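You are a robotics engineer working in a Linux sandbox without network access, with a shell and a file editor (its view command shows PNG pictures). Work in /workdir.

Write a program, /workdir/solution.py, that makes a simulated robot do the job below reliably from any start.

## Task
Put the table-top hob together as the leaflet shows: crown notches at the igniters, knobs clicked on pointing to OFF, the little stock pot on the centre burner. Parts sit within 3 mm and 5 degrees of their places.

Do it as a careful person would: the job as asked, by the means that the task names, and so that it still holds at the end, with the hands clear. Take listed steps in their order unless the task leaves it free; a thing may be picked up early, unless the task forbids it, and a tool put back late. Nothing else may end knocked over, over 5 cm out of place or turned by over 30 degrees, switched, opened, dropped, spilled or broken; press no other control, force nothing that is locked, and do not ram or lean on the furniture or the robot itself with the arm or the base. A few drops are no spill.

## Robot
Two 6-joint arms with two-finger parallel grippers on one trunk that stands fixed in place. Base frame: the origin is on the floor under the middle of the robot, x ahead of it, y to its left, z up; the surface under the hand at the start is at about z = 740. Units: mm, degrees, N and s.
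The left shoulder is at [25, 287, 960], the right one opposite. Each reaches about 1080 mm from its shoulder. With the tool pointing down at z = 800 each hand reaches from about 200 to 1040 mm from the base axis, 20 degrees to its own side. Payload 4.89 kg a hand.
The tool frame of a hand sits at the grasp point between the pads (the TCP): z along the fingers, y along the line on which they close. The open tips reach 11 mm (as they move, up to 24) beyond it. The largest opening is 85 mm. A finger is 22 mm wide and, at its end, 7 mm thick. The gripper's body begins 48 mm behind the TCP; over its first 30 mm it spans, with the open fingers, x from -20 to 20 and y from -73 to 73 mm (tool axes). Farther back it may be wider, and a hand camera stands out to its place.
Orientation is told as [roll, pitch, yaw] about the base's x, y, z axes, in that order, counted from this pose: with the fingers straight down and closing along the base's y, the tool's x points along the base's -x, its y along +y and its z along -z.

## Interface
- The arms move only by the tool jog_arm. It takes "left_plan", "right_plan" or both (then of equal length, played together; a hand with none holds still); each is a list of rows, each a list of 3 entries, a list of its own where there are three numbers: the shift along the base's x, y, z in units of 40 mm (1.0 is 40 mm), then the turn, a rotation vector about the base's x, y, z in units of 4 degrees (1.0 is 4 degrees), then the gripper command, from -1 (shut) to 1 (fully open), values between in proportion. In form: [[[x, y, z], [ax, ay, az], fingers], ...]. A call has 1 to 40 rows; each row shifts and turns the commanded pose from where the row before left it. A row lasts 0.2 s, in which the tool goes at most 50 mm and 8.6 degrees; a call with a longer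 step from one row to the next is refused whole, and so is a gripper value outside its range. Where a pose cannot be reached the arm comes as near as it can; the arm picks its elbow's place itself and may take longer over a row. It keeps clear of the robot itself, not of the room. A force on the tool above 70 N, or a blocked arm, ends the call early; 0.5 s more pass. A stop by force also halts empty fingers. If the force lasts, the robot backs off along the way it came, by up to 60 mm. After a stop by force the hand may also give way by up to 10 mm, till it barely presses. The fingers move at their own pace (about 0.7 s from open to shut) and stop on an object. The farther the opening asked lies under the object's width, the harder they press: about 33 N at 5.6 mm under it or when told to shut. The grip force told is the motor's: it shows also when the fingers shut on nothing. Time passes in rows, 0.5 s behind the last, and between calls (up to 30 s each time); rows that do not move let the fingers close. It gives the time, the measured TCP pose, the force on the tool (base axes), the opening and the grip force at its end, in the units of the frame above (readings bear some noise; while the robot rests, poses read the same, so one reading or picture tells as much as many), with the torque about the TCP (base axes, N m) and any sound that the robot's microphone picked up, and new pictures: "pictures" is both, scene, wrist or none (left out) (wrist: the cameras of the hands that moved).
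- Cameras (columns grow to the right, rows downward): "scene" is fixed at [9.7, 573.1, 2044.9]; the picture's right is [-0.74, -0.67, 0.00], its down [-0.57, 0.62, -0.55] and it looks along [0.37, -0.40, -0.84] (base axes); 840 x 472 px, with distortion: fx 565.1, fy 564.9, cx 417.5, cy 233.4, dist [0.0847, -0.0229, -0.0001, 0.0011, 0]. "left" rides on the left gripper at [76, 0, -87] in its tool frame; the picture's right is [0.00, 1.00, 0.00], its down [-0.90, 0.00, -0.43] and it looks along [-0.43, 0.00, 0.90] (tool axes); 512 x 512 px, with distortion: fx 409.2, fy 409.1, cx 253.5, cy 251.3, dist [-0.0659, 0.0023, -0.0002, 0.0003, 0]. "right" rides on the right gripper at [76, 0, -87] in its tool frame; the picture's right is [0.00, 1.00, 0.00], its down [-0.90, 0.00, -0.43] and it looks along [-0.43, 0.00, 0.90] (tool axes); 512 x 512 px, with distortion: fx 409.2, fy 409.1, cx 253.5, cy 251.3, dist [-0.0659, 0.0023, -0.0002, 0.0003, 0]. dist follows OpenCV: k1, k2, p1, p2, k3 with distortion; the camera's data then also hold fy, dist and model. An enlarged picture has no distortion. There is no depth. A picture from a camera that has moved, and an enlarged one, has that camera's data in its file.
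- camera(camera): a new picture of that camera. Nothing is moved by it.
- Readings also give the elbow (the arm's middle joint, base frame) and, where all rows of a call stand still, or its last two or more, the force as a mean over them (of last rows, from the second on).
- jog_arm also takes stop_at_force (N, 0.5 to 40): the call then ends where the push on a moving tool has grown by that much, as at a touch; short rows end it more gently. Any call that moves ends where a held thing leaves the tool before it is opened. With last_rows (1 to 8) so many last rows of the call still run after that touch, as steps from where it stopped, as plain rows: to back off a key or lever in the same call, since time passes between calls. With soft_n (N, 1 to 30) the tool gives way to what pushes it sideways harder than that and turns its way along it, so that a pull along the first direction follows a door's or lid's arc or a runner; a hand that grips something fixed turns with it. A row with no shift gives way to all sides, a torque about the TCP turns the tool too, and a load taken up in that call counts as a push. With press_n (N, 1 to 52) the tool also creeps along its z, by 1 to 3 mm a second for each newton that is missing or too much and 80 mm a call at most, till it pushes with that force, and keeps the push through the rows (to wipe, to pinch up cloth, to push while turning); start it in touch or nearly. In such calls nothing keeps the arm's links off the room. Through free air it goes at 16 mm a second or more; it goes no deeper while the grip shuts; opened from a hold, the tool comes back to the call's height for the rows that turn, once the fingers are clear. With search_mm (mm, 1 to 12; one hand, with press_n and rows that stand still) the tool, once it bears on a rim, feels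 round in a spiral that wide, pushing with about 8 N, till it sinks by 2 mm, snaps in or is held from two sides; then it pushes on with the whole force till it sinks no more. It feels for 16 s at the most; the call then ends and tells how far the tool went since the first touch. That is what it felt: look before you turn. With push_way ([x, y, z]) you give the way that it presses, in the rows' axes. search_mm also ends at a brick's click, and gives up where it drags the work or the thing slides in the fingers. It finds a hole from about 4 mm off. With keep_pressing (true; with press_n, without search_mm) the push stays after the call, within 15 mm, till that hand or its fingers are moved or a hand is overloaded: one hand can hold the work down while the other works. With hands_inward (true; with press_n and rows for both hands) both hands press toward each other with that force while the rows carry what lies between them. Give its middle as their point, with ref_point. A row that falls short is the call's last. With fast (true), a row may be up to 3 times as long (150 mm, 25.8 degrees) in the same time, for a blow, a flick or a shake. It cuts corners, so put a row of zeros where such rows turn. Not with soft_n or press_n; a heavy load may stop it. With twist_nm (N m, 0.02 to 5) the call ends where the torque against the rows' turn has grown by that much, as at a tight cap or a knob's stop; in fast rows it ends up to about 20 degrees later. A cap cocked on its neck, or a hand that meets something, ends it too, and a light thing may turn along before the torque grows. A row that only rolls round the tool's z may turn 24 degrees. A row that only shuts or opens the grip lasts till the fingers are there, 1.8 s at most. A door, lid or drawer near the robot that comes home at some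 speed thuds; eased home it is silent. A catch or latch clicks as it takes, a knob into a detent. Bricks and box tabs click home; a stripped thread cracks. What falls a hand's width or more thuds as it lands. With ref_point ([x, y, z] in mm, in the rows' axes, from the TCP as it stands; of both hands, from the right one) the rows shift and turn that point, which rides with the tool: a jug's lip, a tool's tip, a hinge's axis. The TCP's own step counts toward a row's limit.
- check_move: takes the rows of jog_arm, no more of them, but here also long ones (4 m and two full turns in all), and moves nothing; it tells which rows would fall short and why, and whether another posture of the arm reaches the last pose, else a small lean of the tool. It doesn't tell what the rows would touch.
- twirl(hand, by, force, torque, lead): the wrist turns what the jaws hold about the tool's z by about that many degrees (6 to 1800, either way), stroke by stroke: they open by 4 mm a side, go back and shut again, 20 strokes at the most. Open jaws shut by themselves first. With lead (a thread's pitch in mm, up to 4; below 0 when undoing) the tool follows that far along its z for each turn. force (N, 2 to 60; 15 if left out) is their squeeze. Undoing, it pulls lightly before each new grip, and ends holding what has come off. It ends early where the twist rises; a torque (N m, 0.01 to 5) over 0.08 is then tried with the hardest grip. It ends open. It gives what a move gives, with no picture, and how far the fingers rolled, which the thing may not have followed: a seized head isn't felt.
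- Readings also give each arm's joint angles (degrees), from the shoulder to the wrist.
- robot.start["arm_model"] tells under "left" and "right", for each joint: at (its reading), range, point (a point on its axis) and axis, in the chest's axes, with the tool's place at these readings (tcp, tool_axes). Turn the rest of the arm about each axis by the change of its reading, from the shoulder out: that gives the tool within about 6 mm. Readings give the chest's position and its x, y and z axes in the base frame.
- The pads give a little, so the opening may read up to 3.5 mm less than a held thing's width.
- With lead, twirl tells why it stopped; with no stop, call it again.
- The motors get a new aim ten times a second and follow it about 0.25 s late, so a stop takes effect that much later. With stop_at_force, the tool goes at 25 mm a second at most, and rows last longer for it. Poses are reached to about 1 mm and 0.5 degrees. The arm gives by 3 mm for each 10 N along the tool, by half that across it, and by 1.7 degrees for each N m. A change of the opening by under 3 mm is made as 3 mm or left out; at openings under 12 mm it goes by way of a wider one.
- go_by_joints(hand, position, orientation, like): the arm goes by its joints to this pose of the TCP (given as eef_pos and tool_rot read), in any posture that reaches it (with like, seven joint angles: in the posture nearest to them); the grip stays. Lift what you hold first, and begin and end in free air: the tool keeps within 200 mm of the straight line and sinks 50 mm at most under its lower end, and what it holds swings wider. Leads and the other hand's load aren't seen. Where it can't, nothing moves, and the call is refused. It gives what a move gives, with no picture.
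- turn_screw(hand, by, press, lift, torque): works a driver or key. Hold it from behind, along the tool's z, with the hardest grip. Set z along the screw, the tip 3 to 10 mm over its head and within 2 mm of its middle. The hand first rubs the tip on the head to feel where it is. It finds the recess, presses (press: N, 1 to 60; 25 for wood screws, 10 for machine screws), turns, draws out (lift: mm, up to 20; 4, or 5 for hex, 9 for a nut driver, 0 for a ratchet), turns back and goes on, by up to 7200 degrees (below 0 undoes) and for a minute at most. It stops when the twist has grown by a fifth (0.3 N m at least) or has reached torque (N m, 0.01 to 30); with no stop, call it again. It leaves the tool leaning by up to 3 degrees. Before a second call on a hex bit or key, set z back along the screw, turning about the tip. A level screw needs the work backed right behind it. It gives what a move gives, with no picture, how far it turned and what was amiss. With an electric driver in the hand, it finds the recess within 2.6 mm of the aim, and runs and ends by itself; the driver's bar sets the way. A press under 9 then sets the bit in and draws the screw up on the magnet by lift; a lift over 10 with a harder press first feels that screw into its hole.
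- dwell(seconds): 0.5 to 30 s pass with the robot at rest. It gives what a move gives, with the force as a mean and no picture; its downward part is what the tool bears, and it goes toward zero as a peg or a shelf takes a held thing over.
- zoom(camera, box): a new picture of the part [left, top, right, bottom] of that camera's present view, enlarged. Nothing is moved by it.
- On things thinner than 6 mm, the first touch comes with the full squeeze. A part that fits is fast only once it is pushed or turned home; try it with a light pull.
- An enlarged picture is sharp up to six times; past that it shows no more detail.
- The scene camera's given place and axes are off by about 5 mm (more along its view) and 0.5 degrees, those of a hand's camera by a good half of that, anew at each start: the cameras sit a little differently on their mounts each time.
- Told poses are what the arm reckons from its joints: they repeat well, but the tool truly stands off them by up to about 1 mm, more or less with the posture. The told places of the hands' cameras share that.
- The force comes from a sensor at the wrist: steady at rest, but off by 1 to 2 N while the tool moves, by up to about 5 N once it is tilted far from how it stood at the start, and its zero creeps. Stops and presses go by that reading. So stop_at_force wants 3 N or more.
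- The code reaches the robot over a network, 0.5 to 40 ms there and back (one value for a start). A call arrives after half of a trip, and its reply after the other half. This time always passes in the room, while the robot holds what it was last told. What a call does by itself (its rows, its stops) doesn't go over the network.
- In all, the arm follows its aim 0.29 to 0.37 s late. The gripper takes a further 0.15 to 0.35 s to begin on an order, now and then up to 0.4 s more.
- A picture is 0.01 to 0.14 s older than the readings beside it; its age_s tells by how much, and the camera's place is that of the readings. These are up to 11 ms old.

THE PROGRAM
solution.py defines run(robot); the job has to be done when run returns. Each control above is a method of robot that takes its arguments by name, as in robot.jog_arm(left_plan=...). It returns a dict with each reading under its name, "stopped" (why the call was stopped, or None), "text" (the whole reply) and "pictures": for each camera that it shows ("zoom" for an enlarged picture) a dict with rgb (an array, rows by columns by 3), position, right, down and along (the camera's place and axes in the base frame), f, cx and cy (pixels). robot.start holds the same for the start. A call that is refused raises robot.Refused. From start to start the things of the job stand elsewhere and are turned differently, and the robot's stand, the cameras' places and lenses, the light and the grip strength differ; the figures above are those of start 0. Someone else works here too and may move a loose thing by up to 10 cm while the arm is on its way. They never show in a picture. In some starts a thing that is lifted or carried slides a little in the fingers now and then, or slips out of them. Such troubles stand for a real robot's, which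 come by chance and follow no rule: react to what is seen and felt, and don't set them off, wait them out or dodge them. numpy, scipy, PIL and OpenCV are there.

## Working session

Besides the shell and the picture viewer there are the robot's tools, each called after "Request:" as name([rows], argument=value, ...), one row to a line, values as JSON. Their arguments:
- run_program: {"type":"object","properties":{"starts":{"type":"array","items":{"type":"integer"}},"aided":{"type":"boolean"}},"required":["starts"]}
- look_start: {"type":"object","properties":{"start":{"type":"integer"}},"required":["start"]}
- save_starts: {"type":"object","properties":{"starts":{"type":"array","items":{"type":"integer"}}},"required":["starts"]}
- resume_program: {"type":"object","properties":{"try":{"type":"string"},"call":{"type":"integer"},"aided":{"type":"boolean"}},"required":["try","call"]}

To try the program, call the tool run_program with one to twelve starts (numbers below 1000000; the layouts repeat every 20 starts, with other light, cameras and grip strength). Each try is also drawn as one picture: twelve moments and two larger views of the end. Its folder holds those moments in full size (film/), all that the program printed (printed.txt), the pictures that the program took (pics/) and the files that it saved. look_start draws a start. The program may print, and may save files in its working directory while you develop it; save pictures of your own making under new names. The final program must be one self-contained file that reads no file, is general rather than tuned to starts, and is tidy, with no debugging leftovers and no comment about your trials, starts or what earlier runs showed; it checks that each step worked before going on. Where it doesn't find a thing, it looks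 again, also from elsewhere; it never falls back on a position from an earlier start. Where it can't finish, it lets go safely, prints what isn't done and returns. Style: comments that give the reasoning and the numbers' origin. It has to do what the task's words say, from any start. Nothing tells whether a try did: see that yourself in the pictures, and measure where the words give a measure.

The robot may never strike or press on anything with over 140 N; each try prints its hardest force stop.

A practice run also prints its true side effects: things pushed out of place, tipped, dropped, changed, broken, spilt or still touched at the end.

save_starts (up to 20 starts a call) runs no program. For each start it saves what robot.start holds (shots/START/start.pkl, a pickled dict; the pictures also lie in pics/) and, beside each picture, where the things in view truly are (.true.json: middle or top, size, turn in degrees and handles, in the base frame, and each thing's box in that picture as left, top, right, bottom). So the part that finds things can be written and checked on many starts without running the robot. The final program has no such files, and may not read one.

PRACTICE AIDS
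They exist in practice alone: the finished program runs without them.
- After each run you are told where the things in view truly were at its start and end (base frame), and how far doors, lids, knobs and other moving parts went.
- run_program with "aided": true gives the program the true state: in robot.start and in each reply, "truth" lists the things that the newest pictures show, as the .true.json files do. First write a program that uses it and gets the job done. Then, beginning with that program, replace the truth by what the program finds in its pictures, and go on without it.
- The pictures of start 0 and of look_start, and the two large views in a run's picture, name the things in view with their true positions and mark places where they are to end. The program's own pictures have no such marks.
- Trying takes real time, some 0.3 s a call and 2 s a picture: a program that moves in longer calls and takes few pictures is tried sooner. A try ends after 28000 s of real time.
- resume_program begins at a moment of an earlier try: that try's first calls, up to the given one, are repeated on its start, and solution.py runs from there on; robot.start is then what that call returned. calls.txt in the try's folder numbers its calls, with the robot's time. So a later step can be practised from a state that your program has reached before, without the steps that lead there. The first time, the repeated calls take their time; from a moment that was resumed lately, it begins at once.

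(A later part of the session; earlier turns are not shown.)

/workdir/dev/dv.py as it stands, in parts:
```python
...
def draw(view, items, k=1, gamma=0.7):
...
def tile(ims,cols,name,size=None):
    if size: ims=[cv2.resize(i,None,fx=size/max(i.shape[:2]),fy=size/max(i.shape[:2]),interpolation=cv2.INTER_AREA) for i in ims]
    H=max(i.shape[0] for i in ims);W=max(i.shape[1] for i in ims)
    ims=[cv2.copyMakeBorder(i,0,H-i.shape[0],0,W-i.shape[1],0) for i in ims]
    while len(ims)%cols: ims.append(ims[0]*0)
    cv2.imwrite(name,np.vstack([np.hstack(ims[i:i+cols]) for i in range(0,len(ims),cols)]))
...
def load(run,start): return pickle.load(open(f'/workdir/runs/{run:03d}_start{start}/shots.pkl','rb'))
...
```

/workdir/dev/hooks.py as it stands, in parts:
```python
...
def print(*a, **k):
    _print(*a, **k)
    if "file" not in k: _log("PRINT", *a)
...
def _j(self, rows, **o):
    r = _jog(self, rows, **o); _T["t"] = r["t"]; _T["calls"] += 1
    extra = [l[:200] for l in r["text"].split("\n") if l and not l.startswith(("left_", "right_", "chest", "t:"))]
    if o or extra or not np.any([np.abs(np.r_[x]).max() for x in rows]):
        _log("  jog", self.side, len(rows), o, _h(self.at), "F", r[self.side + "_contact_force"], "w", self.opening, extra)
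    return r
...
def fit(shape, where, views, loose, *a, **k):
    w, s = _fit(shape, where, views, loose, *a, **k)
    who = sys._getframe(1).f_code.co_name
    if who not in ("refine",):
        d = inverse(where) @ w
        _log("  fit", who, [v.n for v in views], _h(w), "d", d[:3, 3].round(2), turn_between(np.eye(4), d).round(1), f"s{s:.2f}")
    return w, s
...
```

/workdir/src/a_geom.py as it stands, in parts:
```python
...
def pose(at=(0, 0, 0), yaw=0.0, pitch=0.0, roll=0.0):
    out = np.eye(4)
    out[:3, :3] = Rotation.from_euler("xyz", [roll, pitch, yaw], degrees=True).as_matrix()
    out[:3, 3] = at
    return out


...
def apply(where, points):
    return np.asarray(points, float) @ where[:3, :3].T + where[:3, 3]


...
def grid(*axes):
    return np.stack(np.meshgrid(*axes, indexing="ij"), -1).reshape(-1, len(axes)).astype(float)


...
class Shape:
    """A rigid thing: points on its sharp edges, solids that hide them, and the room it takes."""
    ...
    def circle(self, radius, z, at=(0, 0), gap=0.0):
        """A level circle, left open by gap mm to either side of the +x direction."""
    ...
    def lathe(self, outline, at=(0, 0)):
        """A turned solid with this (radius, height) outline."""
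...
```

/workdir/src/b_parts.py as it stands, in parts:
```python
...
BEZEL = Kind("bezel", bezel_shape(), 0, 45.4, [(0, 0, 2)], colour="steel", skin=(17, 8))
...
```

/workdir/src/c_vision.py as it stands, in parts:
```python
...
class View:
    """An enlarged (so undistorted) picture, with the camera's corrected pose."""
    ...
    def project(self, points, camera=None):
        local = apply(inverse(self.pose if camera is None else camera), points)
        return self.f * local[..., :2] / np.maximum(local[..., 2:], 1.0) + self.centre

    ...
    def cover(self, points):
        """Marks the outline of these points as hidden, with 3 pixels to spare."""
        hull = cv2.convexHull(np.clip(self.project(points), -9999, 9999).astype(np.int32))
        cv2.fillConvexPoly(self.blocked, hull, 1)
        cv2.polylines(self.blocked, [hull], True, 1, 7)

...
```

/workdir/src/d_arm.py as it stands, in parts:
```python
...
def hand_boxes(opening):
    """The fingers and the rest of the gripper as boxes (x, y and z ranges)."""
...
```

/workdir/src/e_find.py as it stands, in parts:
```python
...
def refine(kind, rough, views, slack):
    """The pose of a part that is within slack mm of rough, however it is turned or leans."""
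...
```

```bash
cd /workdir; grep -v "jog" runs/010_start0/log.txt | tail -n 60 | cut -c1-220; tail -n 12 runs/010_start0/log.txt | cut -c1-400; tail -8 runs/010_start0/calls.txt | cut -c1-400; ls runs/010_start0
```

```text
[407 710s]   fit <genexpr> [407] [238.31  25.54 -30.29] y0.7 t3.7 d [ 0.65  0.61 -0.09] [-0.2 -0.7  0.4] s0.60
[407 710s]   held [ 44.8    0.27 -56.45] y-0.0 t0.1 moved [-0.3   0.32  0.32] [ 0.   0.1 -0.1]
[409 717s]   fit <genexpr> [409] [   0.88 -166.95   40.12] y-0.2 t0.2 d [-0.   -0.18 -0.1 ] [ 0.  0. -0.] s0.80
[409 717s]   fit <genexpr> [409] [  -7.09 -169.96   33.6 ] y-0.5 t4.0 d [ 0.03 -0.52 -0.73] [ 0.2  0.1 -0.4] s0.71
[409 717s]   held [ 44.8    0.1  -56.55] y-0.1 t0.2 moved [-0.   -0.18 -0.1 ] [ 0.  0. -0.]
[412 723s]   goal [ -44.83 -167.     56.51] y0.1 t0.2 now off [-0.1  -0.08 11.69] [ 0.1 -0.2 -0.2]
[413 726s]   SUNK side grate off [-0.    0.02 -0.01] [ 0.1  0.2 -0.2]
[419 737s]   refine side grate [417, 419] [  -0.17 -167.01   -0.14] y-0.2 t0.2 -> [  -0.52 -167.23   -0.37] y-0.1 t0.5 s0.90
[419 737s] RESULT right grate [-0.52 -0.23 -0.37] y-0.1 t0.5 s0.90 None
[419 737s] PLAN left bezel -> left bezel right [  42.76 -555.15  -63.93] y-0.0 t0.1 grip [ 0.   0.  23.7] y0.0 t0.0 turn 15 merit 19.2 cpu 2.5
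[421 744s]   fit pick [421] [  42.84 -555.12  -63.49] y-0.0 t0.4 d [0.09 0.04 0.44] [ 0.  -0.3  0. ] s0.49
[426 754s]   fit <genexpr> [426] [  41.44 -554.87  -32.32] y-0.0 t0.8 d [-1.26  0.17  0.88] [ 0.5 -0.2  0. ] s0.52
[426 754s]   fit <genexpr> [426] [  41.43 -554.87  -32.29] y-0.0 t0.7 d [-0.27  0.18  0.91] [ 0.4 -0.1  0. ] s0.52
[426 754s]   held [ -1.     0.22 -22.33] y0.0 t0.6 moved [-1.26  0.18  0.87] [ 0.5 -0.2  0. ]
[428 763s]   fit <genexpr> [428] [-123.67  172.63   52.66] y14.8 t1.1 d [-0.29  0.25  0.43] [-0.1  1.  -0. ] s0.66
[428 763s]   fit <genexpr> [428] [-123.67  172.63   52.66] y14.8 t1.1 d [-0.29  0.25  0.43] [-0.1  1.   0. ] s0.66
[428 763s]   held [ -1.3    0.47 -21.91] y0.0 t0.5 moved [-0.29  0.25  0.43] [-0.1  1.   0. ]
[429 763s]   fit sight_seat [429] [-145.    167.36   -0.16] y0.0 t0.0 d [ 0.    0.36 -0.16] [0. 0. 0.] s0.84
[432 769s]   goal [-143.81  167.23   21.76] y15.0 t0.5 now off [ 0.22  0.26 11.67] [-0.3 -0.2 -0.2]
[434 773s]   SUNK bezel off [-1.28 -1.44  1.47] [ 0.5 -0.2 -0.2]
[440 785s]   refine bezel [438, 440] [-146.21  166.12    1.3 ] y14.8 t0.5 -> [-145.2   166.49    0.2 ] y14.8 t1.3 s0.60
[440 785s] RESULT left bezel [-0.2  -0.51  0.2 ] y14.8 t1.3 s0.60 None
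[440 785s] PLAN middle bezel -> middle bezel left [-188.48 -308.98  -58.16] y0.6 t14.4 grip [ 0.   0.  23.7] y-75.0 t0.0 turn 30 merit 19.3 cpu 2.0
[443 798s]   fit pick [443] [-188.66 -308.84  -57.35] y0.6 t14.7 d [0.03 0.14 0.83] [ 0.2 -0.3  0. ] s0.61
[448 808s]   fit <genexpr> [448] [-189.01 -308.22  -26.81] y0.7 t15.2 d [-0.1   0.46  1.2 ] [ 0.7 -0.5  0. ] s0.65
[448 808s]   fit <genexpr> [448] [-189.01 -308.22  -26.81] y0.7 t15.2 d [-0.1   0.46  1.2 ] [ 0.7 -0.5 -0. ] s0.65
[448 808s]   held [ -0.64  -0.21 -23.14] y75.0 t0.8 moved [-0.47  0.02  1.2 ] [0.6 0.6 0. ]
[450 814s]   fit <genexpr> [450] [-129.55  -16.03   50.95] y30.2 t0.4 d [-0.13  0.26 -0.56] [-0.2 -0.4 -0. ] s0.69
[450 814s]   fit <genexpr> [450] [-129.54  -16.03   50.95] y30.2 t0.3 d [-0.12  0.27  0.44] [-0.2 -0.4 -0. ] s0.69
[450 814s]   held [ -0.93  -0.27 -23.7 ] y75.0 t1.0 moved [-0.29 -0.05 -0.56] [ 0.4 -0.3 -0. ]
[451 814s]   fit sight_seat [451] [-145.08   -0.41   -0.71] y0.0 t0.1 d [-0.04 -0.01 -0.19] [ 0. -0.  0.] s0.82
[454 819s]   goal [-143.99   -0.56   22.99] y-45.0 t1.0 now off [-0.35 -0.25 12.46] [-0.3  0.2  0.2]
[456 824s]   SUNK bezel off [-0.35  0.95  1.46] [-0.3  0.1  0.1]
[462 835s]   refine bezel [460, 462] [-145.45    0.41    0.75] y30.1 t0.3 -> [-144.88    0.26   -0.3 ] y30.0 t1.3 s0.58
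[462 835s] RESULT middle bezel [0.15 0.66 0.21] y30.0 t1.3 s0.58 None
[462 835s] PLAN right bezel -> right bezel left [ -64.78 -311.02  -54.76] y-0.0 t0.1 grip [ 0.   0.  23.7] y-60.0 t0.0 turn 0 merit 18.3 cpu 1.5
[464 843s]   fit pick [464] [ -64.83 -310.94  -54.29] y-0.0 t0.4 d [-0.05  0.08  0.47] [0.4 0.2 0. ] s0.58
[469 852s]   fit <genexpr> [469] [ -66.04 -310.26  -22.69] y-0.0 t0.9 d [-0.98  0.72  1.49] [ 0.5  0.2 -0. ] s0.63
[469 852s]   fit <genexpr> [469] [ -66.04 -310.26  -22.69] y-0.0 t0.9 d [-0.98  0.72  1.49] [ 0.5  0.2 -0. ] s0.63
[469 852s]   held [ -0.73  -0.31 -22.23] y60.1 t0.4 moved [-1.11 -0.49  1.49] [0.1 0.5 0. ]
[471 857s]   fit <genexpr> [471] [-134.19 -186.94   45.54] y-0.0 t0.3 d [-0.08  0.12  0.4 ] [-0.1  0.4 -0. ] s0.63
[471 857s]   fit <genexpr> [471] [-134.26 -186.81   45.7 ] y-0.0 t0.4 d [ 0.34 -0.63 -1.43] [0.  0.5 0. ] s0.63
[471 857s]   held [ -0.88  -0.32 -21.83] y60.1 t0.6 moved [-0.15 -0.01  0.4 ] [-0.4  0.1  0. ]
[472 857s]   fit sight_seat [472] [-144.98 -167.43   -0.81] y0.0 t0.1 d [-0.03 -0.03 -0.12] [ 0. -0.  0.] s0.80
[475 862s]   goal [-144.42 -167.91   21.03] y-60.1 t0.5 now off [ 0.02  0.4  11.95] [ 0.1  0.  -0.1]
[478 884s]   SUNK bezel off [-0.28  0.8   1.25] [-0.8 -0.4  0.4]
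[484 895s]   refine bezel [482, 484] [-145.11 -166.95    0.43] y0.4 t0.9 -> [-144.82 -168.18   -0.73] y0.4 t1.1 s0.58
[484 895s] RESULT right bezel [ 0.12 -0.78 -0.04] y0.4 t1.1 s0.58 None
[484 895s] PLAN left knob -> left knob right [-137.62 -379.98  -54.75] y-74.9 t0.1 grip [ 0.   0.  43.8] y180.0 t0.0 turn 0 merit 18.4 cpu 0.3
[487 906s]   fit pick [487] [-137.95 -380.06  -54.29] y-74.8 t0.2 d [-0.01 -0.34  0.46] [0.1 0.1 0.1] s0.78
[492 915s]   fit <genexpr> [492] [-138.23 -380.37  -23.67] y-74.5 t0.6 d [ 0.03 -0.15  0.43] [0.2 0.3 0.3] s0.73
[492 915s]   fit <genexpr> [492] [-138.18 -380.47  -23.42] y-74.5 t0.6 d [-0.85 -0.14 -0.33] [0.2 0.4 0.3] s0.74
[492 915s]   held [ -0.07   0.08 -43.74] y179.9 t0.6 moved [-0.03  0.15  0.42] [-0.2 -0.3  0.3]
[494 922s]   fit <genexpr> [494] [-162.69  166.84   36.29] y-0.1 t0.5 d [-0.25  0.25  0.22] [-0.  -0.2  0.1] s0.69
[494 922s]   fit <genexpr> [494] [-162.32  166.73   37.28] y-0.2 t0.1 d [-0.86  0.11 -1.79] [-0.2  0.1 -0.1] s0.69
[494 922s]   held [  0.19  -0.17 -43.51] y180.0 t0.5 moved [ 0.25 -0.25  0.23] [0.  0.2 0.1]
[495 922s]   fit sight_seat [495] [-145.07  166.22    9.36] y0.0 t0.0 d [-0.07 -0.78  0.36] [0. 0. 0.] s0.51
[498 926s]   goal [-144.88  166.46   52.87] y-180.0 t0.5 now off [-0.05  0.09 12.35] [-0.2 -0.1 -0.1]
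[501 934s]   SUNK knob off [-0.35  0.19  0.25] [ 0.9 -0.2 -0.1]
[503 938s] PRINT left knob: the hand fell short
[496 923s]   jog right 2 {} [-144.76  166.03   80.92] y180.0 t0.5 F [-1.2, -0.8, -0.8] w 10.0 ["right joints allow a turn about the tool's z of: [300.0, -40.0]"]
[497 925s]   jog right 5 {'stop_at_force': 6} [-144.75  166.94   71.72] y180.0 t0.7 F [-0.2, -0.1, -0.8] w 10.0 ["right joints allow a turn about the tool's z of: [300.0, -40.0]"]
[498 926s]   jog right 5 {'stop_at_force': 6} [-144.94  166.54   65.22] y180.0 t0.7 F [-0.6, -0.2, -1.1] w 10.0 ["right joints allow a turn about the tool's z of: [300.0, -40.0]"]
[498 926s]   goal [-144.88  166.46   52.87] y-180.0 t0.5 now off [-0.05  0.09 12.35] [-0.2 -0.1 -0.1]
[499 929s]   jog right 11 {'stop_at_force': 4} [-144.93  166.96   54.52] y180.0 t0.1 F [-0.9, 0.1, 0.7] w 10.0 ["right joints allow a turn about the tool's z of: [300.0, -40.0]", "stopped in row 10 (right hand): the force on the tool changed by as much as was asked; the commanded pose now lies on the row's line, as far along as the tool got"]
[500 931s]   jog right 7 {'stop_at_force': 10, 'soft_n': 2} [-145.23  166.06   54.42] y180.0 t0.2 F [0.3, 2.3, 3.2] w 10.0 ["right joints allow a turn about the tool's z of: [300.0, -40.0]"]
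[501 934s]   jog right 10 {'press_n': 32} [-145.23  166.66   53.12] y180.0 t0.4 F [-4.9, -2.7, 31.6] w 10.0 ["right joints allow a turn about the tool's z of: [300.0, -40.0]", 'heard: snap']
[501 934s]   SUNK knob off [-0.35  0.19  0.25] [ 0.9 -0.2 -0.1]
[502 936s]   jog right 2 {} [-145.23  166.66   53.22] y180.0 t0.5 F [-0.3, -0.2, 0.6] w 16.0 ["right joints allow a turn about the tool's z of: [300.0, -40.0]"]
[503 938s]   jog right 7 {} [-145.14  165.75   63.12] y180.0 t0.2 F [0.2, 0.7, -0.6] w 16.0 ["right joints allow a turn about the tool's z of: [300.0, -40.0]"]
[503 938s] PRINT left knob: the hand fell short
[504 944s]   jog right 28 {} [-157.99 -581.61  315.14] y-0.0 t0.4 F [0.1, -0.3, -0.3] w 16.0 ["right joints allow a turn about the tool's z of: [210.0, -130.0]"]
497 924.6 s jog_arm
498 926.3 s jog_arm
499 928.8 s jog_arm
500 930.9 s jog_arm
501 933.5 s jog_arm
502 935.8 s jog_arm
503 937.9 s jog_arm
504 944.4 s jog_arm
calls.txt
film
film.png
log.txt
pics
printed.txt
solution.py
v
```

```bash
cd /workdir; sed -i 's/"chest", "t:"))\]/"chest", "t:")) and "joints allow" not in l]/' dev/hooks.py; grep -E "^\[(47[5-9]|48[0-1]|43[2-6]) " runs/010_start0/log.txt | sed 's/"[a-z]* joints allow[^"]*"//' | cut -c1-330; grep -E "SUNK|RESULT" runs/010_start0/log.txt | cut -c1-150
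```

```text
[432 769s]   jog right 5 {'stop_at_force': 6} [-143.6   167.48   33.42] y14.8 t0.7 F [-0.4, 0.9, -0.5] w 45.6 []
[432 769s]   goal [-143.81  167.23   21.76] y15.0 t0.5 now off [ 0.22  0.26 11.67] [-0.3 -0.2 -0.2]
[433 770s]   jog right 11 {'stop_at_force': 4} [-144.    167.58   31.52] y14.8 t0.7 F [-0.4, 0.8, -0.5] w 45.6 [, "stopped in row 5 (right hand): the force on the tool changed by as much as was asked; the commanded pose now lies on the row's line, as far along as the tool got"]
[434 773s]   jog right 12 {'stop_at_force': 10, 'soft_n': 2} [-145.09  165.79   23.22] y14.8 t0.9 F [0.3, 2.7, 2.4] w 45.2 []
[434 773s]   SUNK bezel off [-1.28 -1.44  1.47] [ 0.5 -0.2 -0.2]
[435 775s]   jog right 2 {} [-145.29  164.59   22.42] y14.8 t0.9 F [-0.2, -1.0, -0.7] w 51.2 []
[436 777s]   jog right 7 {} [-145.22  164.66   47.12] y14.8 t0.9 F [0.1, 0.3, 0.3] w 51.2 []
[475 862s]   jog left 5 {'stop_at_force': 6} [-144.41 -167.52   32.98] y-60.2 t0.4 F [1.0, 0.2, -0.2] w 44.4 []
[475 862s]   goal [-144.42 -167.91   21.03] y-60.1 t0.5 now off [ 0.02  0.4  11.95] [ 0.1  0.  -0.1]
[476 864s]   jog left 11 {'stop_at_force': 4} [-144.51 -167.62   31.68] y-60.2 t0.3 F [0.6, 1.2, 0.4] w 44.4 [, "stopped in row 4 (left hand): the force on the tool changed by as much as was asked; the commanded pose now lies on the row's line, as far along as the tool got"]
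[477 866s]   jog left 13 {'stop_at_force': 10, 'soft_n': 2} [-144.6  -167.01   23.08] y-60.2 t0.7 F [0.0, 0.9, 1.2] w 44.4 [, "stopped in row 12 (left hand): the force on the tool changed by as much as was asked; the commanded pose now lies on the row's line, as far along as the tool got"]
[478 884s]   jog left 3 {'press_n': 10, 'search_mm': 4, 'push_way': [0, 0, -1]} [-144.7  -167.11   22.28] y-59.7 t1.4 F [1.1, 4.5, 7.4] w 44.4 [, 'the left tool went since the first touch: [0.0, 0.0, -0.8]']
[478 884s]   SUNK bezel off [-0.28  0.8   1.25] [-0.8 -0.4  0.4]
[479 885s]   jog left 2 {} [-144.7  -167.01   22.28] y-59.7 t1.4 F [0.9, 0.7, 0.0] w 50.8 []
[480 887s]   jog left 7 {} [-145.82 -167.93   43.68] y-59.7 t1.4 F [0.7, 0.3, -0.1] w 50.8 []
[481 890s]   jog left 10 {} [-141.67 -170.25  156.68] y-39.7 t15.4 F [0.4, 0.8, -0.2] w 85.2 []
[210 286s]   SUNK big crown off [ 0.08 -0.13 -0.35] [-0.2 -0.1 -0.3]
[216 300s] RESULT big crown [ 0.03 -0.43 -0.02] y-0.6 t0.3 s0.79 None
[231 331s]   SUNK inner crown off [-0.76 -0.1   1.57] [-0.  -0.1  0. ]
[237 342s] RESULT inner crown [ 0.44 -0.04  0.43] y-15.0 t1.0 s0.62 None
[252 376s]   SUNK medium crown off [ 0.11 -0.29  0.32] [0.1 0.1 0.1]
[258 389s] RESULT medium crown [0.44 0.24 0.52] y-0.1 t1.2 s0.73 None
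[272 421s]   SUNK small crown off [-0.45 -0.01  0.12] [ 0.1 -0.2  0.1]
[278 436s] RESULT small crown [-0.83 -0.04  0.13] y0.2 t0.2 s0.83 None
[293 468s]   SUNK ring cover off [ 0.28 -0.22  0.06] [ 0.   0.1 -0. ]
[299 481s] RESULT ring cover [ 0.38 -0.85 -0.32] y-0.0 t0.1 s0.77 None
[313 510s]   SUNK inner cover off [-0.21 -0.5   1.07] [-0.1  0.   0.2]
[319 520s] RESULT inner cover [ 0.76 -1.11 -0.62] y-14.8 t1.3 s0.75 None
[334 551s]   SUNK medium cover off [ 0.22  0.74 -0.14] [ 0.   0.  -0.2]
[340 562s] RESULT medium cover [ 0.56 -0.12 -0.87] y14.8 t3.2 s0.73 None
[354 592s]   SUNK small cover off [-0.03 -0.18  0.63] [ 0.4 -0.1 -0.1]
[360 604s] RESULT small cover [-0.45  0.15 -0.2 ] y14.9 t0.8 s0.89 None
[374 638s]   SUNK side grate off [-0.34  0.43  0.5 ] [ 0.1 -0.1  0.4]
[380 649s] RESULT left grate [ 0.04  0.77 -0.35] y0.4 t0.3 s0.85 None
[394 683s]   SUNK centre grate off [0.16 0.57 0.52] [ 0.  -0.2 -0. ]
[400 694s] RESULT middle grate [ 0.44  0.42 -0.09] y-0.0 t0.0 s0.86 None
[413 726s]   SUNK side grate off [-0.    0.02 -0.01] [ 0.1  0.2 -0.2]
[419 737s] RESULT right grate [-0.52 -0.23 -0.37] y-0.1 t0.5 s0.90 None
[434 773s]   SUNK bezel off [-1.28 -1.44  1.47] [ 0.5 -0.2 -0.2]
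[440 785s] RESULT left bezel [-0.2  -0.51  0.2 ] y14.8 t1.3 s0.60 None
[456 824s]   SUNK bezel off [-0.35  0.95  1.46] [-0.3  0.1  0.1]
[462 835s] RESULT middle bezel [0.15 0.66 0.21] y30.0 t1.3 s0.58 None
[478 884s]   SUNK bezel off [-0.28  0.8   1.25] [-0.8 -0.4  0.4]
[484 895s] RESULT right bezel [ 0.12 -0.78 -0.04] y0.4 t1.1 s0.58 None
[501 934s]   SUNK knob off [-0.35  0.19  0.25] [ 0.9 -0.2 -0.1]
```

View /workdir/runs/010_start0/film.png

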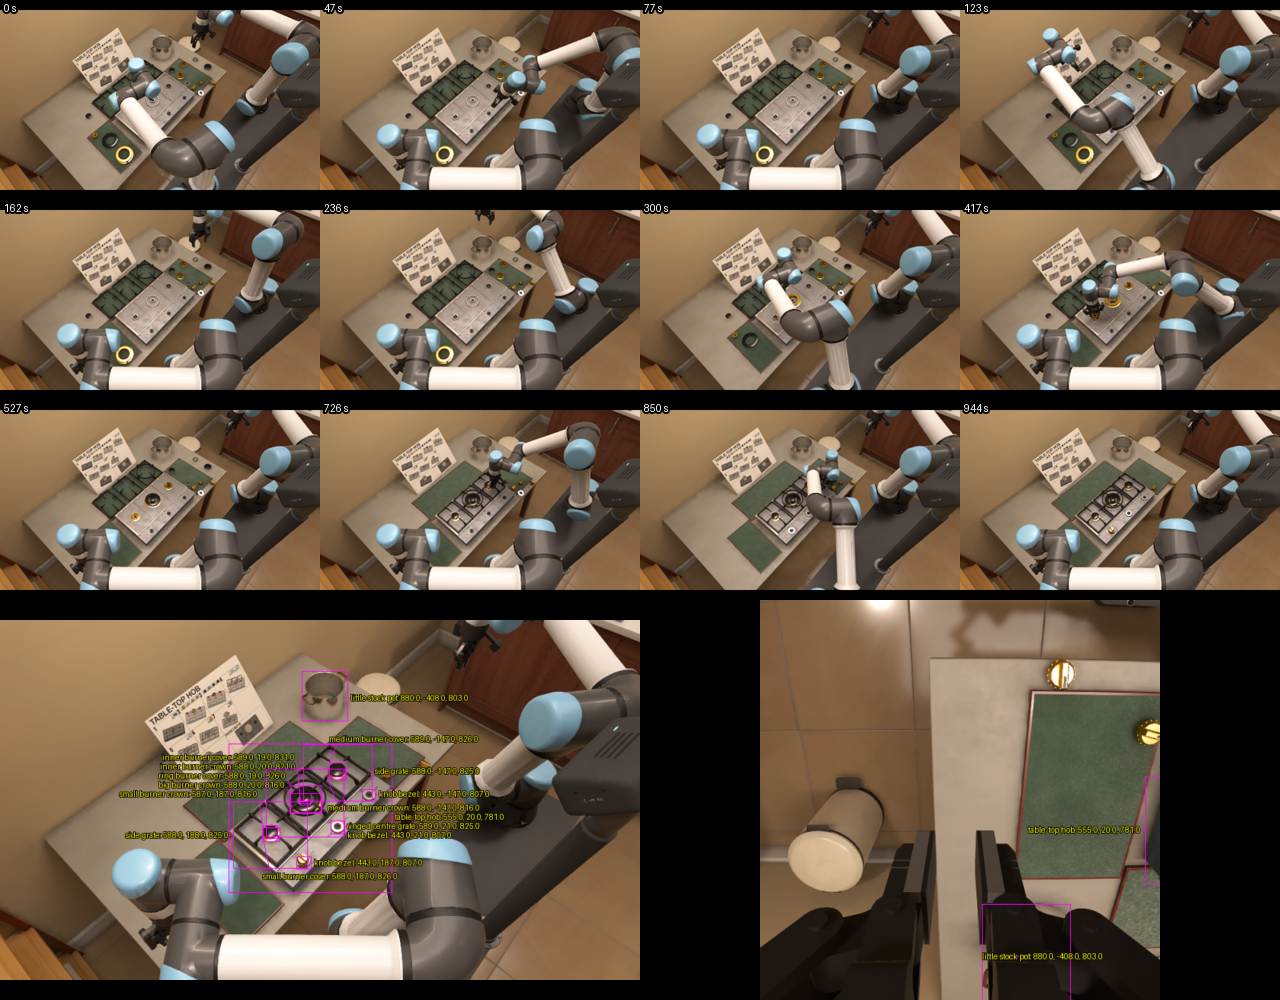

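```bash
cd /workdir; cat > solution.py <<'EOF'
import numpy as np
def run(robot):
    def jog(rows, g, **o):
        r = robot.jog_arm(right_plan=[[[0,0,z/40],[0,0,0],g] for z in rows], pictures="none", **o)
        print(rows[:2], len(rows), o, r["right_eef_pos"], r["right_contact_force"], r["right_grip_width"], r["stopped"], [l for l in r["text"].split("\n") if "heard" in l], [k for k in r if not k.startswith(("left","right"))])
        return r
    print(robot.start["right_eef_pos"])
    jog([-2]*8, -1, stop_at_force=4)
    jog([-1.5]*3, -1, stop_at_force=8)
    jog([-1.5]*4, -1, stop_at_force=12)
    jog([-1.5]*5, -1, stop_at_force=16)
    jog([-1.5]*7, -1, stop_at_force=22)
    jog([-1.5]*12, -1, stop_at_force=30)
    jog([0]*2, -1)
    jog([1]*5, -1, stop_at_force=4)
    jog([0]*2, -0.6)
    jog([5]*5, -0.6)
EOF
```

```text
(no output)
```

Request:
resume_program(try="010_start0", call=498)

```text
start 0: the program ran to its end; ended at 944 s after 10 calls; force stops 0; side effects: none; picture: runs/011_start0/film.png
truly, at the start (base frame, mm): table-top hob middle [555.0, 20.0, 781.0], turned -90.0 degrees; small burner crown middle [668.0, -424.0, 758.0], turned 157.0 degrees; small burner cover middle [695.0, -313.0, 755.0], turned -90.0 degrees; medium burner crown middle [610.0, -313.0, 758.0], turned 140.0 degrees; medium burner cover middle [507.0, -533.0, 746.0], turned -50.0 degrees; big burner crown middle [479.0, 398.0, 758.0], turned 68.0 degrees; ring burner cover middle [615.0, 394.0, 755.0], turned -92.0 degrees; inner burner crown middle [710.0, 436.0, 758.0], turned -92.0 degrees; inner burner cover middle [865.0, 373.0, 746.0], turned -109.0 degrees; side grate middle [825.0, 217.0, 771.0], turned -90.0 degrees; ringed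 centre grate middle [825.0, -155.0, 771.0], turned -90.0 degrees; side grate middle [825.0, 42.0, 771.0], turned -90.0 degrees; knob bezel middle [523.0, -291.0, 753.0], turned -90.0 degrees; knob bezel middle [630.0, -535.0, 744.0], turned 173.0 degrees; knob bezel middle [398.0, -289.0, 750.0], turned -7.0 degrees; little stock pot middle [880.0, -408.0, 803.0], turned -93.0 degrees
truly, at the end (base frame, mm): table-top hob middle [555.0, 20.0, 781.0], turned -90.0 degrees; small burner crown middle [587.0, 187.0, 816.0], turned -90.0 degrees; small burner cover middle [588.0, 187.0, 826.0], turned -75.0 degrees; big burner crown middle [588.0, 20.0, 816.0], turned -91.0 degrees; ring burner cover middle [588.0, 19.0, 826.0], turned -93.0 degrees; inner burner crown middle [588.0, 20.0, 821.0], turned -106.0 degrees; side grate middle [588.0, 188.0, 825.0], turned -90.0 degrees; ringed centre grate middle [589.0, 21.0, 825.0], turned -90.0 degrees; side grate middle [588.0, -147.0, 825.0], turned -90.0 degrees; knob bezel middle [443.0, -147.0, 807.0], turned -90.0 degrees; knob bezel middle [443.0, 187.0, 807.0], turned -171.0 degrees; knob bezel middle [443.0, 21.0, 807.0], turned 22.0 degrees; little stock pot middle [880.0, -408.0, 803.0], turned -93.0 degrees; brass control knob middle [465.0, -285.0, 764.0], turned -13.0 degrees; brass control knob middle [443.0, 187.0, 827.0], turned -90.0 degrees; brass control knob middle [389.0, -422.0, 755.0], turned -86.0 degrees
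commanded pose now lies on the row's line, as far along as the tool got [] ['stopped', 'text', 't', 'chest position', 'chest axes', 'stopped in row 8 (right hand)', 'pictures']
[-1.5, -1.5] 3 {'stop_at_force': 8} [442.7, 187.5, 857.5] [-0.4, 0.0, 0.1] 10.0 stopped in row 3 (right hand): the force on the tool changed by as much as was asked; the commanded pose now lies on the row's line, as far along as the tool got [] ['stopped', 'text', 't', 'chest position', 'chest axes', 'stopped in row 3 (right hand)', 'pictures']
[-1.5, -1.5] 4 {'stop_at_force': 12} [442.8, 187.7, 857.5] [-0.3, 0.0, 1.0] 10.0 stopped in row 4 (right hand): the force on the tool changed by as much as was asked; the commanded pose now lies on the row's line, as far along as the tool got [] ['stopped', 'text', 't', 'chest position', 'chest axes', 'stopped in row 4 (right hand)', 'pictures']
[-1.5, -1.5] 5 {'stop_at_force': 16} [442.7, 187.4, 857.3] [-2.7, -0.8, 14.4] 10.0 None [] ['stopped', 'text', 't', 'chest position', 'chest axes', 'pictures']
[-1.5, -1.5] 7 {'stop_at_force': 22} [442.4, 187.7, 856.2] [-0.2, 0.1, -0.2] 10.0 stopped in row 7 (right hand): the force on the tool changed by as much as was asked; the commanded pose now lies on the row's line, as far along as the tool got ['heard: snap'] ['stopped', 'text', 't', 'chest position', 'chest axes', 'heard', 'stopped in row 7 (right hand)', 'pictures']
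[-1.5, -1.5] 12 {'stop_at_force': 30} [442.4, 187.7, 856.1] [-0.4, -0.1, 0.2] 10.0 stopped in row 11 (right hand): the force on the tool changed by as much as was asked; the commanded pose now lies on the row's line, as far along as the tool got [] ['stopped', 'text', 't', 'chest position', 'chest axes', 'stopped in row 11 (right hand)', 'pictures']
[0, 0] 2 {} [442.4, 187.7, 856.1] [-0.4, -0.4, 0.0] 10.0 None [] ['stopped', 'text', 't', 'chest position', 'chest axes', 'pictures']
[1, 1] 5 {'stop_at_force': 4} [442.4, 187.7, 856.1] [-0.7, -0.3, -1.0] 10.0 stopped in row 4 (right hand): the force on the tool changed by as much as was asked; the commanded pose now lies on the row's line, as far along as the tool got [] ['stopped', 'text', 't', 'chest position', 'chest axes', 'stopped in row 4 (right hand)', 'pictures']
[0, 0] 2 {} [442.4, 187.7, 856.2] [-0.4, -0.1, -0.2] 17.2 None [] ['stopped', 'text', 't', 'chest position', 'chest axes', 'pictures']
[5, 5] 5 {} [442.2, 187.7, 881.1] [0.0, 0.4, -0.9] 17.2 None [] ['stopped', 'text', 't', 'chest position', 'chest axes', 'pictures']
```

```bash
cd /workdir; cat dev/dv.py; grep -E "FOUND|SURVEY" runs/010_start0/log.txt | cut -c1-120; grep -E "refine bezel" runs/010_start0/log.txt | cut -c1-150
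```

```text
import sys,glob,pickle,os,json
exec(''.join(open(f).read() for f in sorted(glob.glob('/workdir/src/*.py'))))
from scipy.optimize import least_squares
np.set_printoptions(precision=2,suppress=True,linewidth=160)
def shots(run): return pickle.load(open(glob.glob(f'/workdir/runs/{run:03d}_*/shots.pkl')[0],'rb'))
def draw(view, items, k=1, gamma=0.7):
    im=(255*(view.rgb/255)**gamma).astype(np.uint8)[...,::-1].copy()
    im=cv2.resize(im,None,fx=k,fy=k,interpolation=cv2.INTER_CUBIC)
    im[cv2.resize(view.blocked,None,fx=k,fy=k,interpolation=cv2.INTER_NEAREST)>0]//=2
    for shape,where in items:
        i,p,n=view.edges_of(shape,where)
        if not len(i): continue
        o,s=view.crossings(p,n,3); hit=(s*(np.abs(o)<1.3)).max(1)
        for q,h in zip(p,hit):
            cv2.circle(im,tuple(np.round(((q+.5)*k-.5)*8).astype(int)),8,(0,255,0) if h>.4 else (255,0,255),-1,cv2.LINE_AA,3)
    return im
def tile(ims,cols,name,size=None):
    if size: ims=[cv2.resize(i,None,fx=size/max(i.shape[:2]),fy=size/max(i.shape[:2]),interpolation=cv2.INTER_AREA) for i in ims]
    H=max(i.shape[0] for i in ims);W=max(i.shape[1] for i in ims)
    ims=[cv2.copyMakeBorder(i,0,H-i.shape[0],0,W-i.shape[1],0) for i in ims]
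    while len(ims)%cols: ims.append(ims[0]*0)
    cv2.imwrite(name,np.vstack([np.hstack(ims[i:i+cols]) for i in range(0,len(ims),cols)]))
def locate(shape,where,view,r=6,zs=(0,),step=0.7):
    sh=grid(span(r,step),span(r,step),zs); sc=scan(shape,view,[where],sh,step)[0]
    return shifted(where,sh[sc.argmax()])
def bundle(build, x0, prior, groups, sig=(3,2,1.5,1,1,0.8)):
    """build(x)-> list per view of (view, shape, where, camera pose)"""
    x=np.array(x0,float)
    for s in sig:
        obs=[]
        for v,sh,w,cam in build(x):
            v.pose=cam
            i,p,n=v.edges_of(sh,w); o,st=v.crossings(p,n,3*s+1)
            wt=st*np.exp(-.5*(o/s)**2); wt/=wt.sum(1,keepdims=True)+.15
            obs.append((i,p,n,(wt*o).sum(1)/(wt.sum(1)+1e-9),np.sqrt(wt.sum(1))))
        def res(x):
            r=[(((v.project(apply(w,sh.points[i]),cam)-p)*n).sum(1)-o)*wt for (v,sh,w,cam),(i,p,n,o,wt) in zip(build(x),obs)]
            return np.concatenate(r+[(x-x0)/prior])
        r0=res(x); J=np.array([(res(x+1e-3*e)-r0)/1e-3 for e in np.eye(len(x))]).T
        x=x-np.linalg.lstsq(J,r0,rcond=None)[0]
    return x, np.sqrt(np.mean(res(x)**2)), np.sqrt(np.diag(np.linalg.inv(J.T@J)))
def load(run,start): return pickle.load(open(f'/workdir/runs/{run:03d}_start{start}/shots.pkl','rb'))
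def VV(S,k):
    p=S[k]; return View(p,S['mount_'+p['hand']],p['blocked'].copy())
SETS=[(8,0),(8,12)]+[(9,s) for s in (21,23,26,28,30,33,38,39)]
def plane(v,W,o,eu,ev,ur,vr,k,tick=5):
    """rectify onto plane; u to the right, v up"""
    us=np.arange(ur[0],ur[1],1/k); vs=np.arange(vr[1],vr[0],-1/k)
    P=np.array(o,float)+us[None,:,None]*np.array(eu,float)+vs[:,None,None]*np.array(ev,float)
    im=cv2.remap(v.rgb,v.project(apply(W,P)).astype(np.float32),None,cv2.INTER_LINEAR); im=(255*(im/255)**.6).astype(np.uint8)[...,::-1].copy(); ov=im.copy()
    if not tick: return im
    for t in np.arange(np.ceil(ur[0]/tick)*tick,ur[1],tick):
        c=int(round((t-ur[0])*k)); cv2.line(ov,(c,0),(c,9999),(255,255,0),1); cv2.putText(im,f'{t:.0f}',(c+1,len(vs)-3),0,.33,(0,0,255),1)
    for t in np.arange(np.ceil(vr[0]/tick)*tick,vr[1],tick):
        c=int(round((vr[1]-t)*k)); cv2.line(ov,(0,c),(9999,c),(255,255,0),1); cv2.putText(im,f'{t:.0f}',(1,c-2),0,.33,(0,0,255),1)
    return cv2.addWeighted(im,.8,ov,.2,0)
import re
TRUTH={}
for l in open('/workdir/all_truth.txt'):
    if l.startswith('=='): _s=int(l.split()[1]); TRUTH[_s]=[]; continue
    m=re.match(r'\s+(.*?) \[(.*?)\] \[(.*?)\] (\S+)(.*)',l)
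    n=m[1].replace('burner ','').replace('knob bezel','bezel').replace('little stock ','').replace('ringed ','').replace('brass control ','')
    c=np.array(eval(m[2]),float); c[2]-=eval(m[3])[2]/2
    TRUTH[_s].append((n,c,float(m[4])+90))
KINDS=[v for v in list(globals().values()) if isinstance(v,Kind)]
[34 72s] SURVEY [  0. 400. -54.] (220, 420)
[72 89s]   FOUND big crown [-109.06  377.47  -54.08] y158.2 t0.1 s0.57
[72 89s]   FOUND ring cover [ 26.72 373.71 -54.42] y-0.0 t0.1 s0.55
[72 89s]   FOUND inner crown [122.48 415.56 -54.19] y-0.0 t0.1 s0.51
[72 89s] SURVEY [250. 400. -54.] (220, 420)
[95 113s]   FOUND inner cover [277.49 353.03 -62.33] y-0.0 t0.1 s0.80
[95 113s]   FOUND side grate [237.17 196.23 -54.29] y-0.0 t0.1 s0.79
[95 113s] SURVEY [240. 100. -54.] (220, 420)
[114 132s]   FOUND side grate [236.77  21.26 -54.43] y0.1 t0.1 s0.78
[114 132s] SURVEY [ 260. -300.  -54.] (220, 420)
[142 150s]   FOUND small crown [  80.05 -444.07  -54.78] y-113.2 t0.1 s0.84
[142 150s]   FOUND centre grate [ 237.06 -174.77  -54.4 ] y0.1 t0.1 s0.78
[142 150s]   FOUND small cover [ 107.03 -332.93  -55.02] y-0.0 t0.1 s0.70
[142 150s]   FOUND pot [ 291.63 -428.53  -63.29] y176.8 t0.1 s0.69
[142 150s] SURVEY [ -20. -430.  -54.] (220, 420)
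[161 168s]   FOUND medium cover [ -80.42 -553.61  -64.43] y-0.0 t0.1 s0.80
[161 168s]   FOUND knob [-122.6  -304.83  -54.67] y76.7 t0.1 s0.69
[161 168s]   FOUND knob [-198.91 -441.94  -64.58] y3.5 t0.1 s0.68
[161 168s]   FOUND medium crown [  22.5  -332.79  -54.6 ] y-130.0 t0.1 s0.67
[161 168s]   FOUND knob [-137.62 -379.98  -54.75] y-74.9 t0.1 s0.64
[161 168s]   FOUND bezel [ -64.78 -311.02  -54.76] y-0.0 t0.1 s0.49
[161 168s]   FOUND bezel [-188.48 -308.98  -58.16] y0.6 t14.4 s0.46
[161 168s] SURVEY [  0. 130.   9.] (220, 420)
[167 188s] SURVEY [   0. -130.    9.] (220, 420)
[173 202s] SURVEY [  0. 650. -54.] (220, 420)
[179 215s] SURVEY [300. 650. -54.] (220, 420)
[184 229s] SURVEY [ 300. -520.  -54.] (220, 420)
[190 241s] SURVEY [ -20. -600.  -54.] (220, 420)
[195 252s]   FOUND bezel [  42.76 -555.15  -63.93] y-0.0 t0.1 s0.55
[66 89s]   refine bezel [48, 66] [-115.01  375.04  -53.83] y-0.0 t0.1 -> [-110.15  369.94  -53.45] y-0.0 t2.1 s0.01
[67 89s]   refine bezel [49, 67] [184.95 204.95 -62.63] y-0.0 t0.1 -> [179.63 206.33 -66.19] y-0.0 t2.3 s0.05
[68 89s]   refine bezel [50, 68] [-115.    390.04  -53.81] y-0.0 t0.1 -> [-120.58  385.62  -47.85] y-0.0 t2.2 s0.01
[92 113s]   refine bezel [81, 92] [277.5  357.5  -62.35] y-0.0 t0.1 -> [278.75 355.99 -58.87] y-0.0 t6.4 s0.08
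[93 113s]   refine bezel [82, 93] [ 99.88 237.49   0.3 ] y-0.0 t0.1 -> [103.38 243.62   6.39] y-0.0 t5.2 s0.16
[94 113s]   refine bezel [83, 94] [167.48 295.03 -62.56] y-0.0 t0.1 -> [170.69 291.01 -61.31] y-0.0 t1.4 s0.10
[111 132s]   refine bezel [102, 111] [ 79.94 109.99   0.14] y-0.0 t0.1 -> [ 78.61 112.12   1.94] y-0.0 t10.5 s0.13
[112 132s]   refine bezel [103, 112] [115.06 250.05 -62.67] y-0.0 t0.1 -> [119.88 255.56 -61.8 ] y-0.0 t3.6 s0.10
[113 132s]   refine bezel [104, 113] [ 19.89 -19.99  -0.06] y-0.0 t0.1 -> [ 18.55 -15.21  -7.16] y-0.0 t2.4 s0.14
[136 150s]   refine bezel [123, 136] [  74.95 -452.44  -54.44] y-0.0 t0.1 -> [  77.22 -448.21  -51.46] y-0.0 t4.8 s0.14
[137 150s]   refine bezel [124, 137] [ 309.99 -377.51  -63.07] y-0.0 t0.1 -> [ 305.11 -377.91  -67.5 ] y-0.0 t7.0 s0.14
[138 150s]   refine bezel [125, 138] [ 332.49 -380.01  -63.04] y-0.0 t0.1 -> [ 334.61 -382.    -67.82] y-0.0 t4.1 s0.11
[156 168s]   refine bezel [147, 156] [ -64.96 -309.99  -54.47] y-0.0 t0.1 -> [ -64.81 -310.89  -54.91] y-0.0 t0.2 s0.49
[157 168s]   refine bezel [148, 157] [  42.47 -557.51  -63.59] y-0.0 t0.1 -> [  42.81 -555.43  -63.75] y-0.0 t1.2 s0.41
[158 168s]   refine bezel [149, 158] [-189.95 -307.44  -63.62] y-0.0 t0.1 -> [-188.48 -308.98  -58.16] y0.6 t14.4 s0.46
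[167 188s]   refine bezel [165, 167] [  0.02 165.01   0.1 ] y-0.0 t0.1 -> [ -0.29 166.82  -2.24] y-0.0 t4.1 s0.32
[173 202s]   refine bezel [171, 173] [   2.5  -167.49   -0.24] y-0.0 t0.1 -> [   3.74 -166.85    5.47] y0.1 t12.8 s0.24
[179 215s]   refine bezel [177, 179] [ 42.56 815.   -62.18] y-0.0 t0.1 -> [ 43.99 816.47 -61.5 ] y-0.0 t3.4 s0.07
[184 229s]   refine bezel [182, 184] [230.07 825.03 -61.93] y-0.0 t0.1 -> [230.88 824.69 -58.12] y-0.0 t3.2 s0.05
[190 241s]   refine bezel [188, 190] [ 290.07 -327.49  -63.04] y-0.0 t0.1 -> [ 285.18 -328.55  -68.65] y-0.0 t1.8 s0.07
[195 252s]   refine bezel [193, 195] [  42.53 -555.01  -63.59] y-0.0 t0.1 -> [  42.88 -555.13  -64.01] y-0.0 t0.9 s0.55
[440 785s]   refine bezel [438, 440] [-146.21  166.12    1.3 ] y14.8 t0.5 -> [-145.2   166.49    0.2 ] y14.8 t1.3 s0.60
[462 835s]   refine bezel [460, 462] [-145.45    0.41    0.75] y30.1 t0.3 -> [-144.88    0.26   -0.3 ] y30.0 t1.3 s0.58
[484 895s]   refine bezel [482, 484] [-145.11 -166.95    0.43] y0.4 t0.9 -> [-144.82 -168.18   -0.73] y0.4 t1.1 s0.58
```

```bash
cd /workdir; cat >> dev/dv.py <<'EOF'
def RV(run,n):
    """a view saved by the hooks, and its record"""
    d=run if os.path.isdir(str(run)) else glob.glob(f'/workdir/runs/{run}*')[0]
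    r=pickle.load(open(f'{d}/v/{n}.pkl','rb')); t=r['told']
    v=View(dict(rgb=cv2.imread(f'{d}/v/{n}.png')[...,::-1],f=r['f'],cx=r['centre'][0],cy=r['centre'][1],right=t[:3,0],down=t[:3,1],along=t[:3,2],position=t[:3,3]),r['mount'])
    for ranges in hand_boxes(r['opening'])[0]: v.cover(apply(r['at'],grid(*ranges)))
    v.r=r
    return v
EOF
cat > /tmp/t1.py <<'EOF'
exec(open('/workdir/dev/dv.py').read())
ims=[]
for pair,p in (((147,156),(-64.8,-310.9,-54.9)),((148,157),(42.8,-555.4,-63.7)),((193,195),(42.8,-555.4,-63.7))):
    vs=[RV('010',n) for n in pair]; w,s=refine(BEZEL,vs[0].r['hob']@pose(p),vs,4); print(s)
    for v in vs:
        im=draw(v,[(BEZEL.shape,w)],2); c=(v.project(w[:3,3])*2).astype(int); ims.append(im[max(0,c[1]-230):c[1]+190,max(0,c[0]-210):c[0]+210])
tile(ims,3,'/tmp/a.png')
EOF
python3 /tmp/t1.py
```

```text
0.48618799448013306
0.41861799359321594
0.5472181439399719
```

View /tmp/a.png

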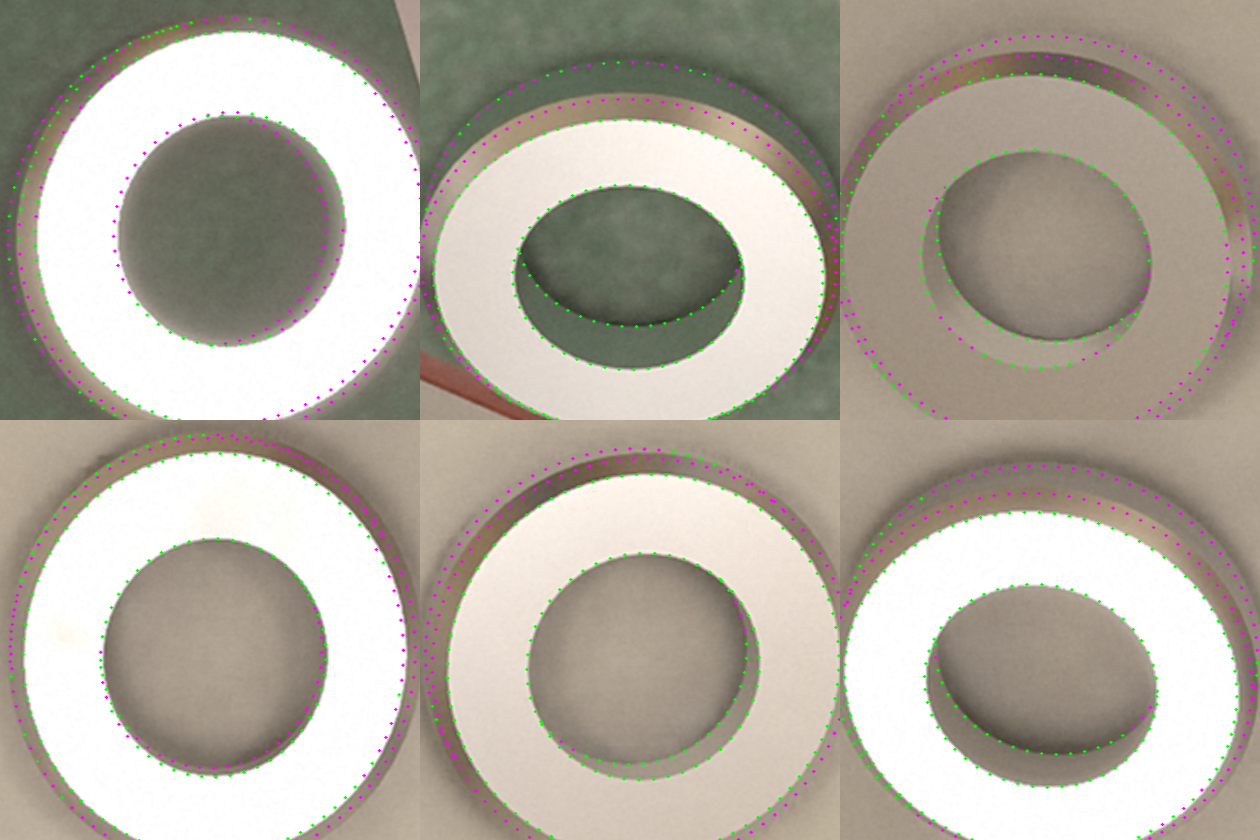

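```bash
cd /workdir; cat > /tmp/t1.py <<'EOF'
exec(open('/workdir/dev/dv.py').read())
sets=(((147,156),(-64.8,-310.9,-54.9)),((148,157),(42.8,-555.4,-63.7)),((193,195),(42.8,-555.4,-63.7)),((438,440),(-145,166.5,0)),((460,462),(-145,0,0)),((482,484),(-145,-168,0)))
V=[]
for pair,p in sets:
    vs=[RV('010',n) for n in pair]; w,s=refine(BEZEL,vs[0].r['hob']@pose(p),vs,4); V.append((vs,w))
def mk(rims,edges):
    s=Shape().lathe(rims)
    for i in edges: s.circle(*rims[i])
    return s
for rims,edges in [([(22.5, 0), (22.45, 6.4), (21, 8), (12.45, 8), (12.45, 0.9)],range(5))]+[([(22.5, 0), (22.5, z), (r, 8), (ri, 8), (ri, zi)],e) for z in (5.6,6.0) for r in (21,) for ri,zi in ((12.45,0.9),(12.5,0.5),(12.5,0)) for e in (range(5),range(1,5))]:
    sh=mk(rims,edges); ss=[fit(sh,w,vs,(1,1,1,1,1,0),0.8)[1] for vs,w in V]; print(rims,edges,np.array(ss),np.mean(ss).round(3))
EOF
python3 /tmp/t1.py
```

```text
[(22.5, 0), (22.45, 6.4), (21, 8), (12.45, 8), (12.45, 0.9)] range(0, 5) [0.47 0.42 0.54 0.59 0.58 0.58] 0.531
[(22.5, 0), (22.5, 5.6), (21, 8), (12.45, 8), (12.45, 0.9)] range(0, 5) [0.53 0.43 0.6  0.6  0.54 0.55] 0.543
[(22.5, 0), (22.5, 5.6), (21, 8), (12.45, 8), (12.45, 0.9)] range(1, 5) [0.58 0.47 0.68 0.64 0.58 0.62] 0.595
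[(22.5, 0), (22.5, 5.6), (21, 8), (12.5, 8), (12.5, 0.5)] range(0, 5) [0.53 0.41 0.6  0.59 0.52 0.54] 0.53
[(22.5, 0), (22.5, 5.6), (21, 8), (12.5, 8), (12.5, 0.5)] range(1, 5) [0.58 0.45 0.68 0.63 0.55 0.6 ] 0.58
[(22.5, 0), (22.5, 5.6), (21, 8), (12.5, 8), (12.5, 0)] range(0, 5) [0.51 0.42 0.57 0.6  0.51 0.54] 0.525
[(22.5, 0), (22.5, 5.6), (21, 8), (12.5, 8), (12.5, 0)] range(1, 5) [0.55 0.46 0.66 0.63 0.55 0.59] 0.572
[(22.5, 0), (22.5, 6.0), (21, 8), (12.45, 8), (12.45, 0.9)] range(0, 5) [0.51 0.43 0.55 0.6  0.58 0.58] 0.541
[(22.5, 0), (22.5, 6.0), (21, 8), (12.45, 8), (12.45, 0.9)] range(1, 5) [0.54 0.47 0.63 0.65 0.62 0.62] 0.588
[(22.5, 0), (22.5, 6.0), (21, 8), (12.5, 8), (12.5, 0.5)] range(0, 5) [0.52 0.41 0.54 0.6  0.56 0.57] 0.533
[(22.5, 0), (22.5, 6.0), (21, 8), (12.5, 8), (12.5, 0.5)] range(1, 5) [0.55 0.46 0.62 0.64 0.58 0.63] 0.581
[(22.5, 0), (22.5, 6.0), (21, 8), (12.5, 8), (12.5, 0)] range(0, 5) [0.49 0.41 0.52 0.6  0.55 0.57] 0.525
[(22.5, 0), (22.5, 6.0), (21, 8), (12.5, 8), (12.5, 0)] range(1, 5) [0.51 0.45 0.61 0.64 0.58 0.63] 0.568
```

```bash
cd /workdir; cat > solution.py <<'EOF'
import numpy as np
def run(robot):
    def jog(rows, g, turn=0, **o):
        r = robot.jog_arm(right_plan=[[[0,0,z/40],[0,0,turn/4],g] for z in rows], pictures="none", **o)
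        print(rows[0], len(rows), o, r["right_eef_pos"], r["right_tool_rot"][2], r["right_contact_force"], r["right_moment"][2], r["right_grip_width"], (r["stopped"] or "")[:60], r.get("heard"))
        return r
    jog([0]*4, -1, turn=3)
    jog([-2]*8, -1, stop_at_force=4)
    jog([-1.5]*12, -1, stop_at_force=30)
    jog([0]*4, -1, turn=-3, twist_nm=0.3)
    jog([0]*4, -1, turn=-3, twist_nm=0.3)
    jog([1]*12, -1, stop_at_force=15)
    jog([1]*16, -1, stop_at_force=30)
    jog([0]*2, -0.6)
    jog([5]*5, -0.6)
EOF
```

```text
(no output)
```

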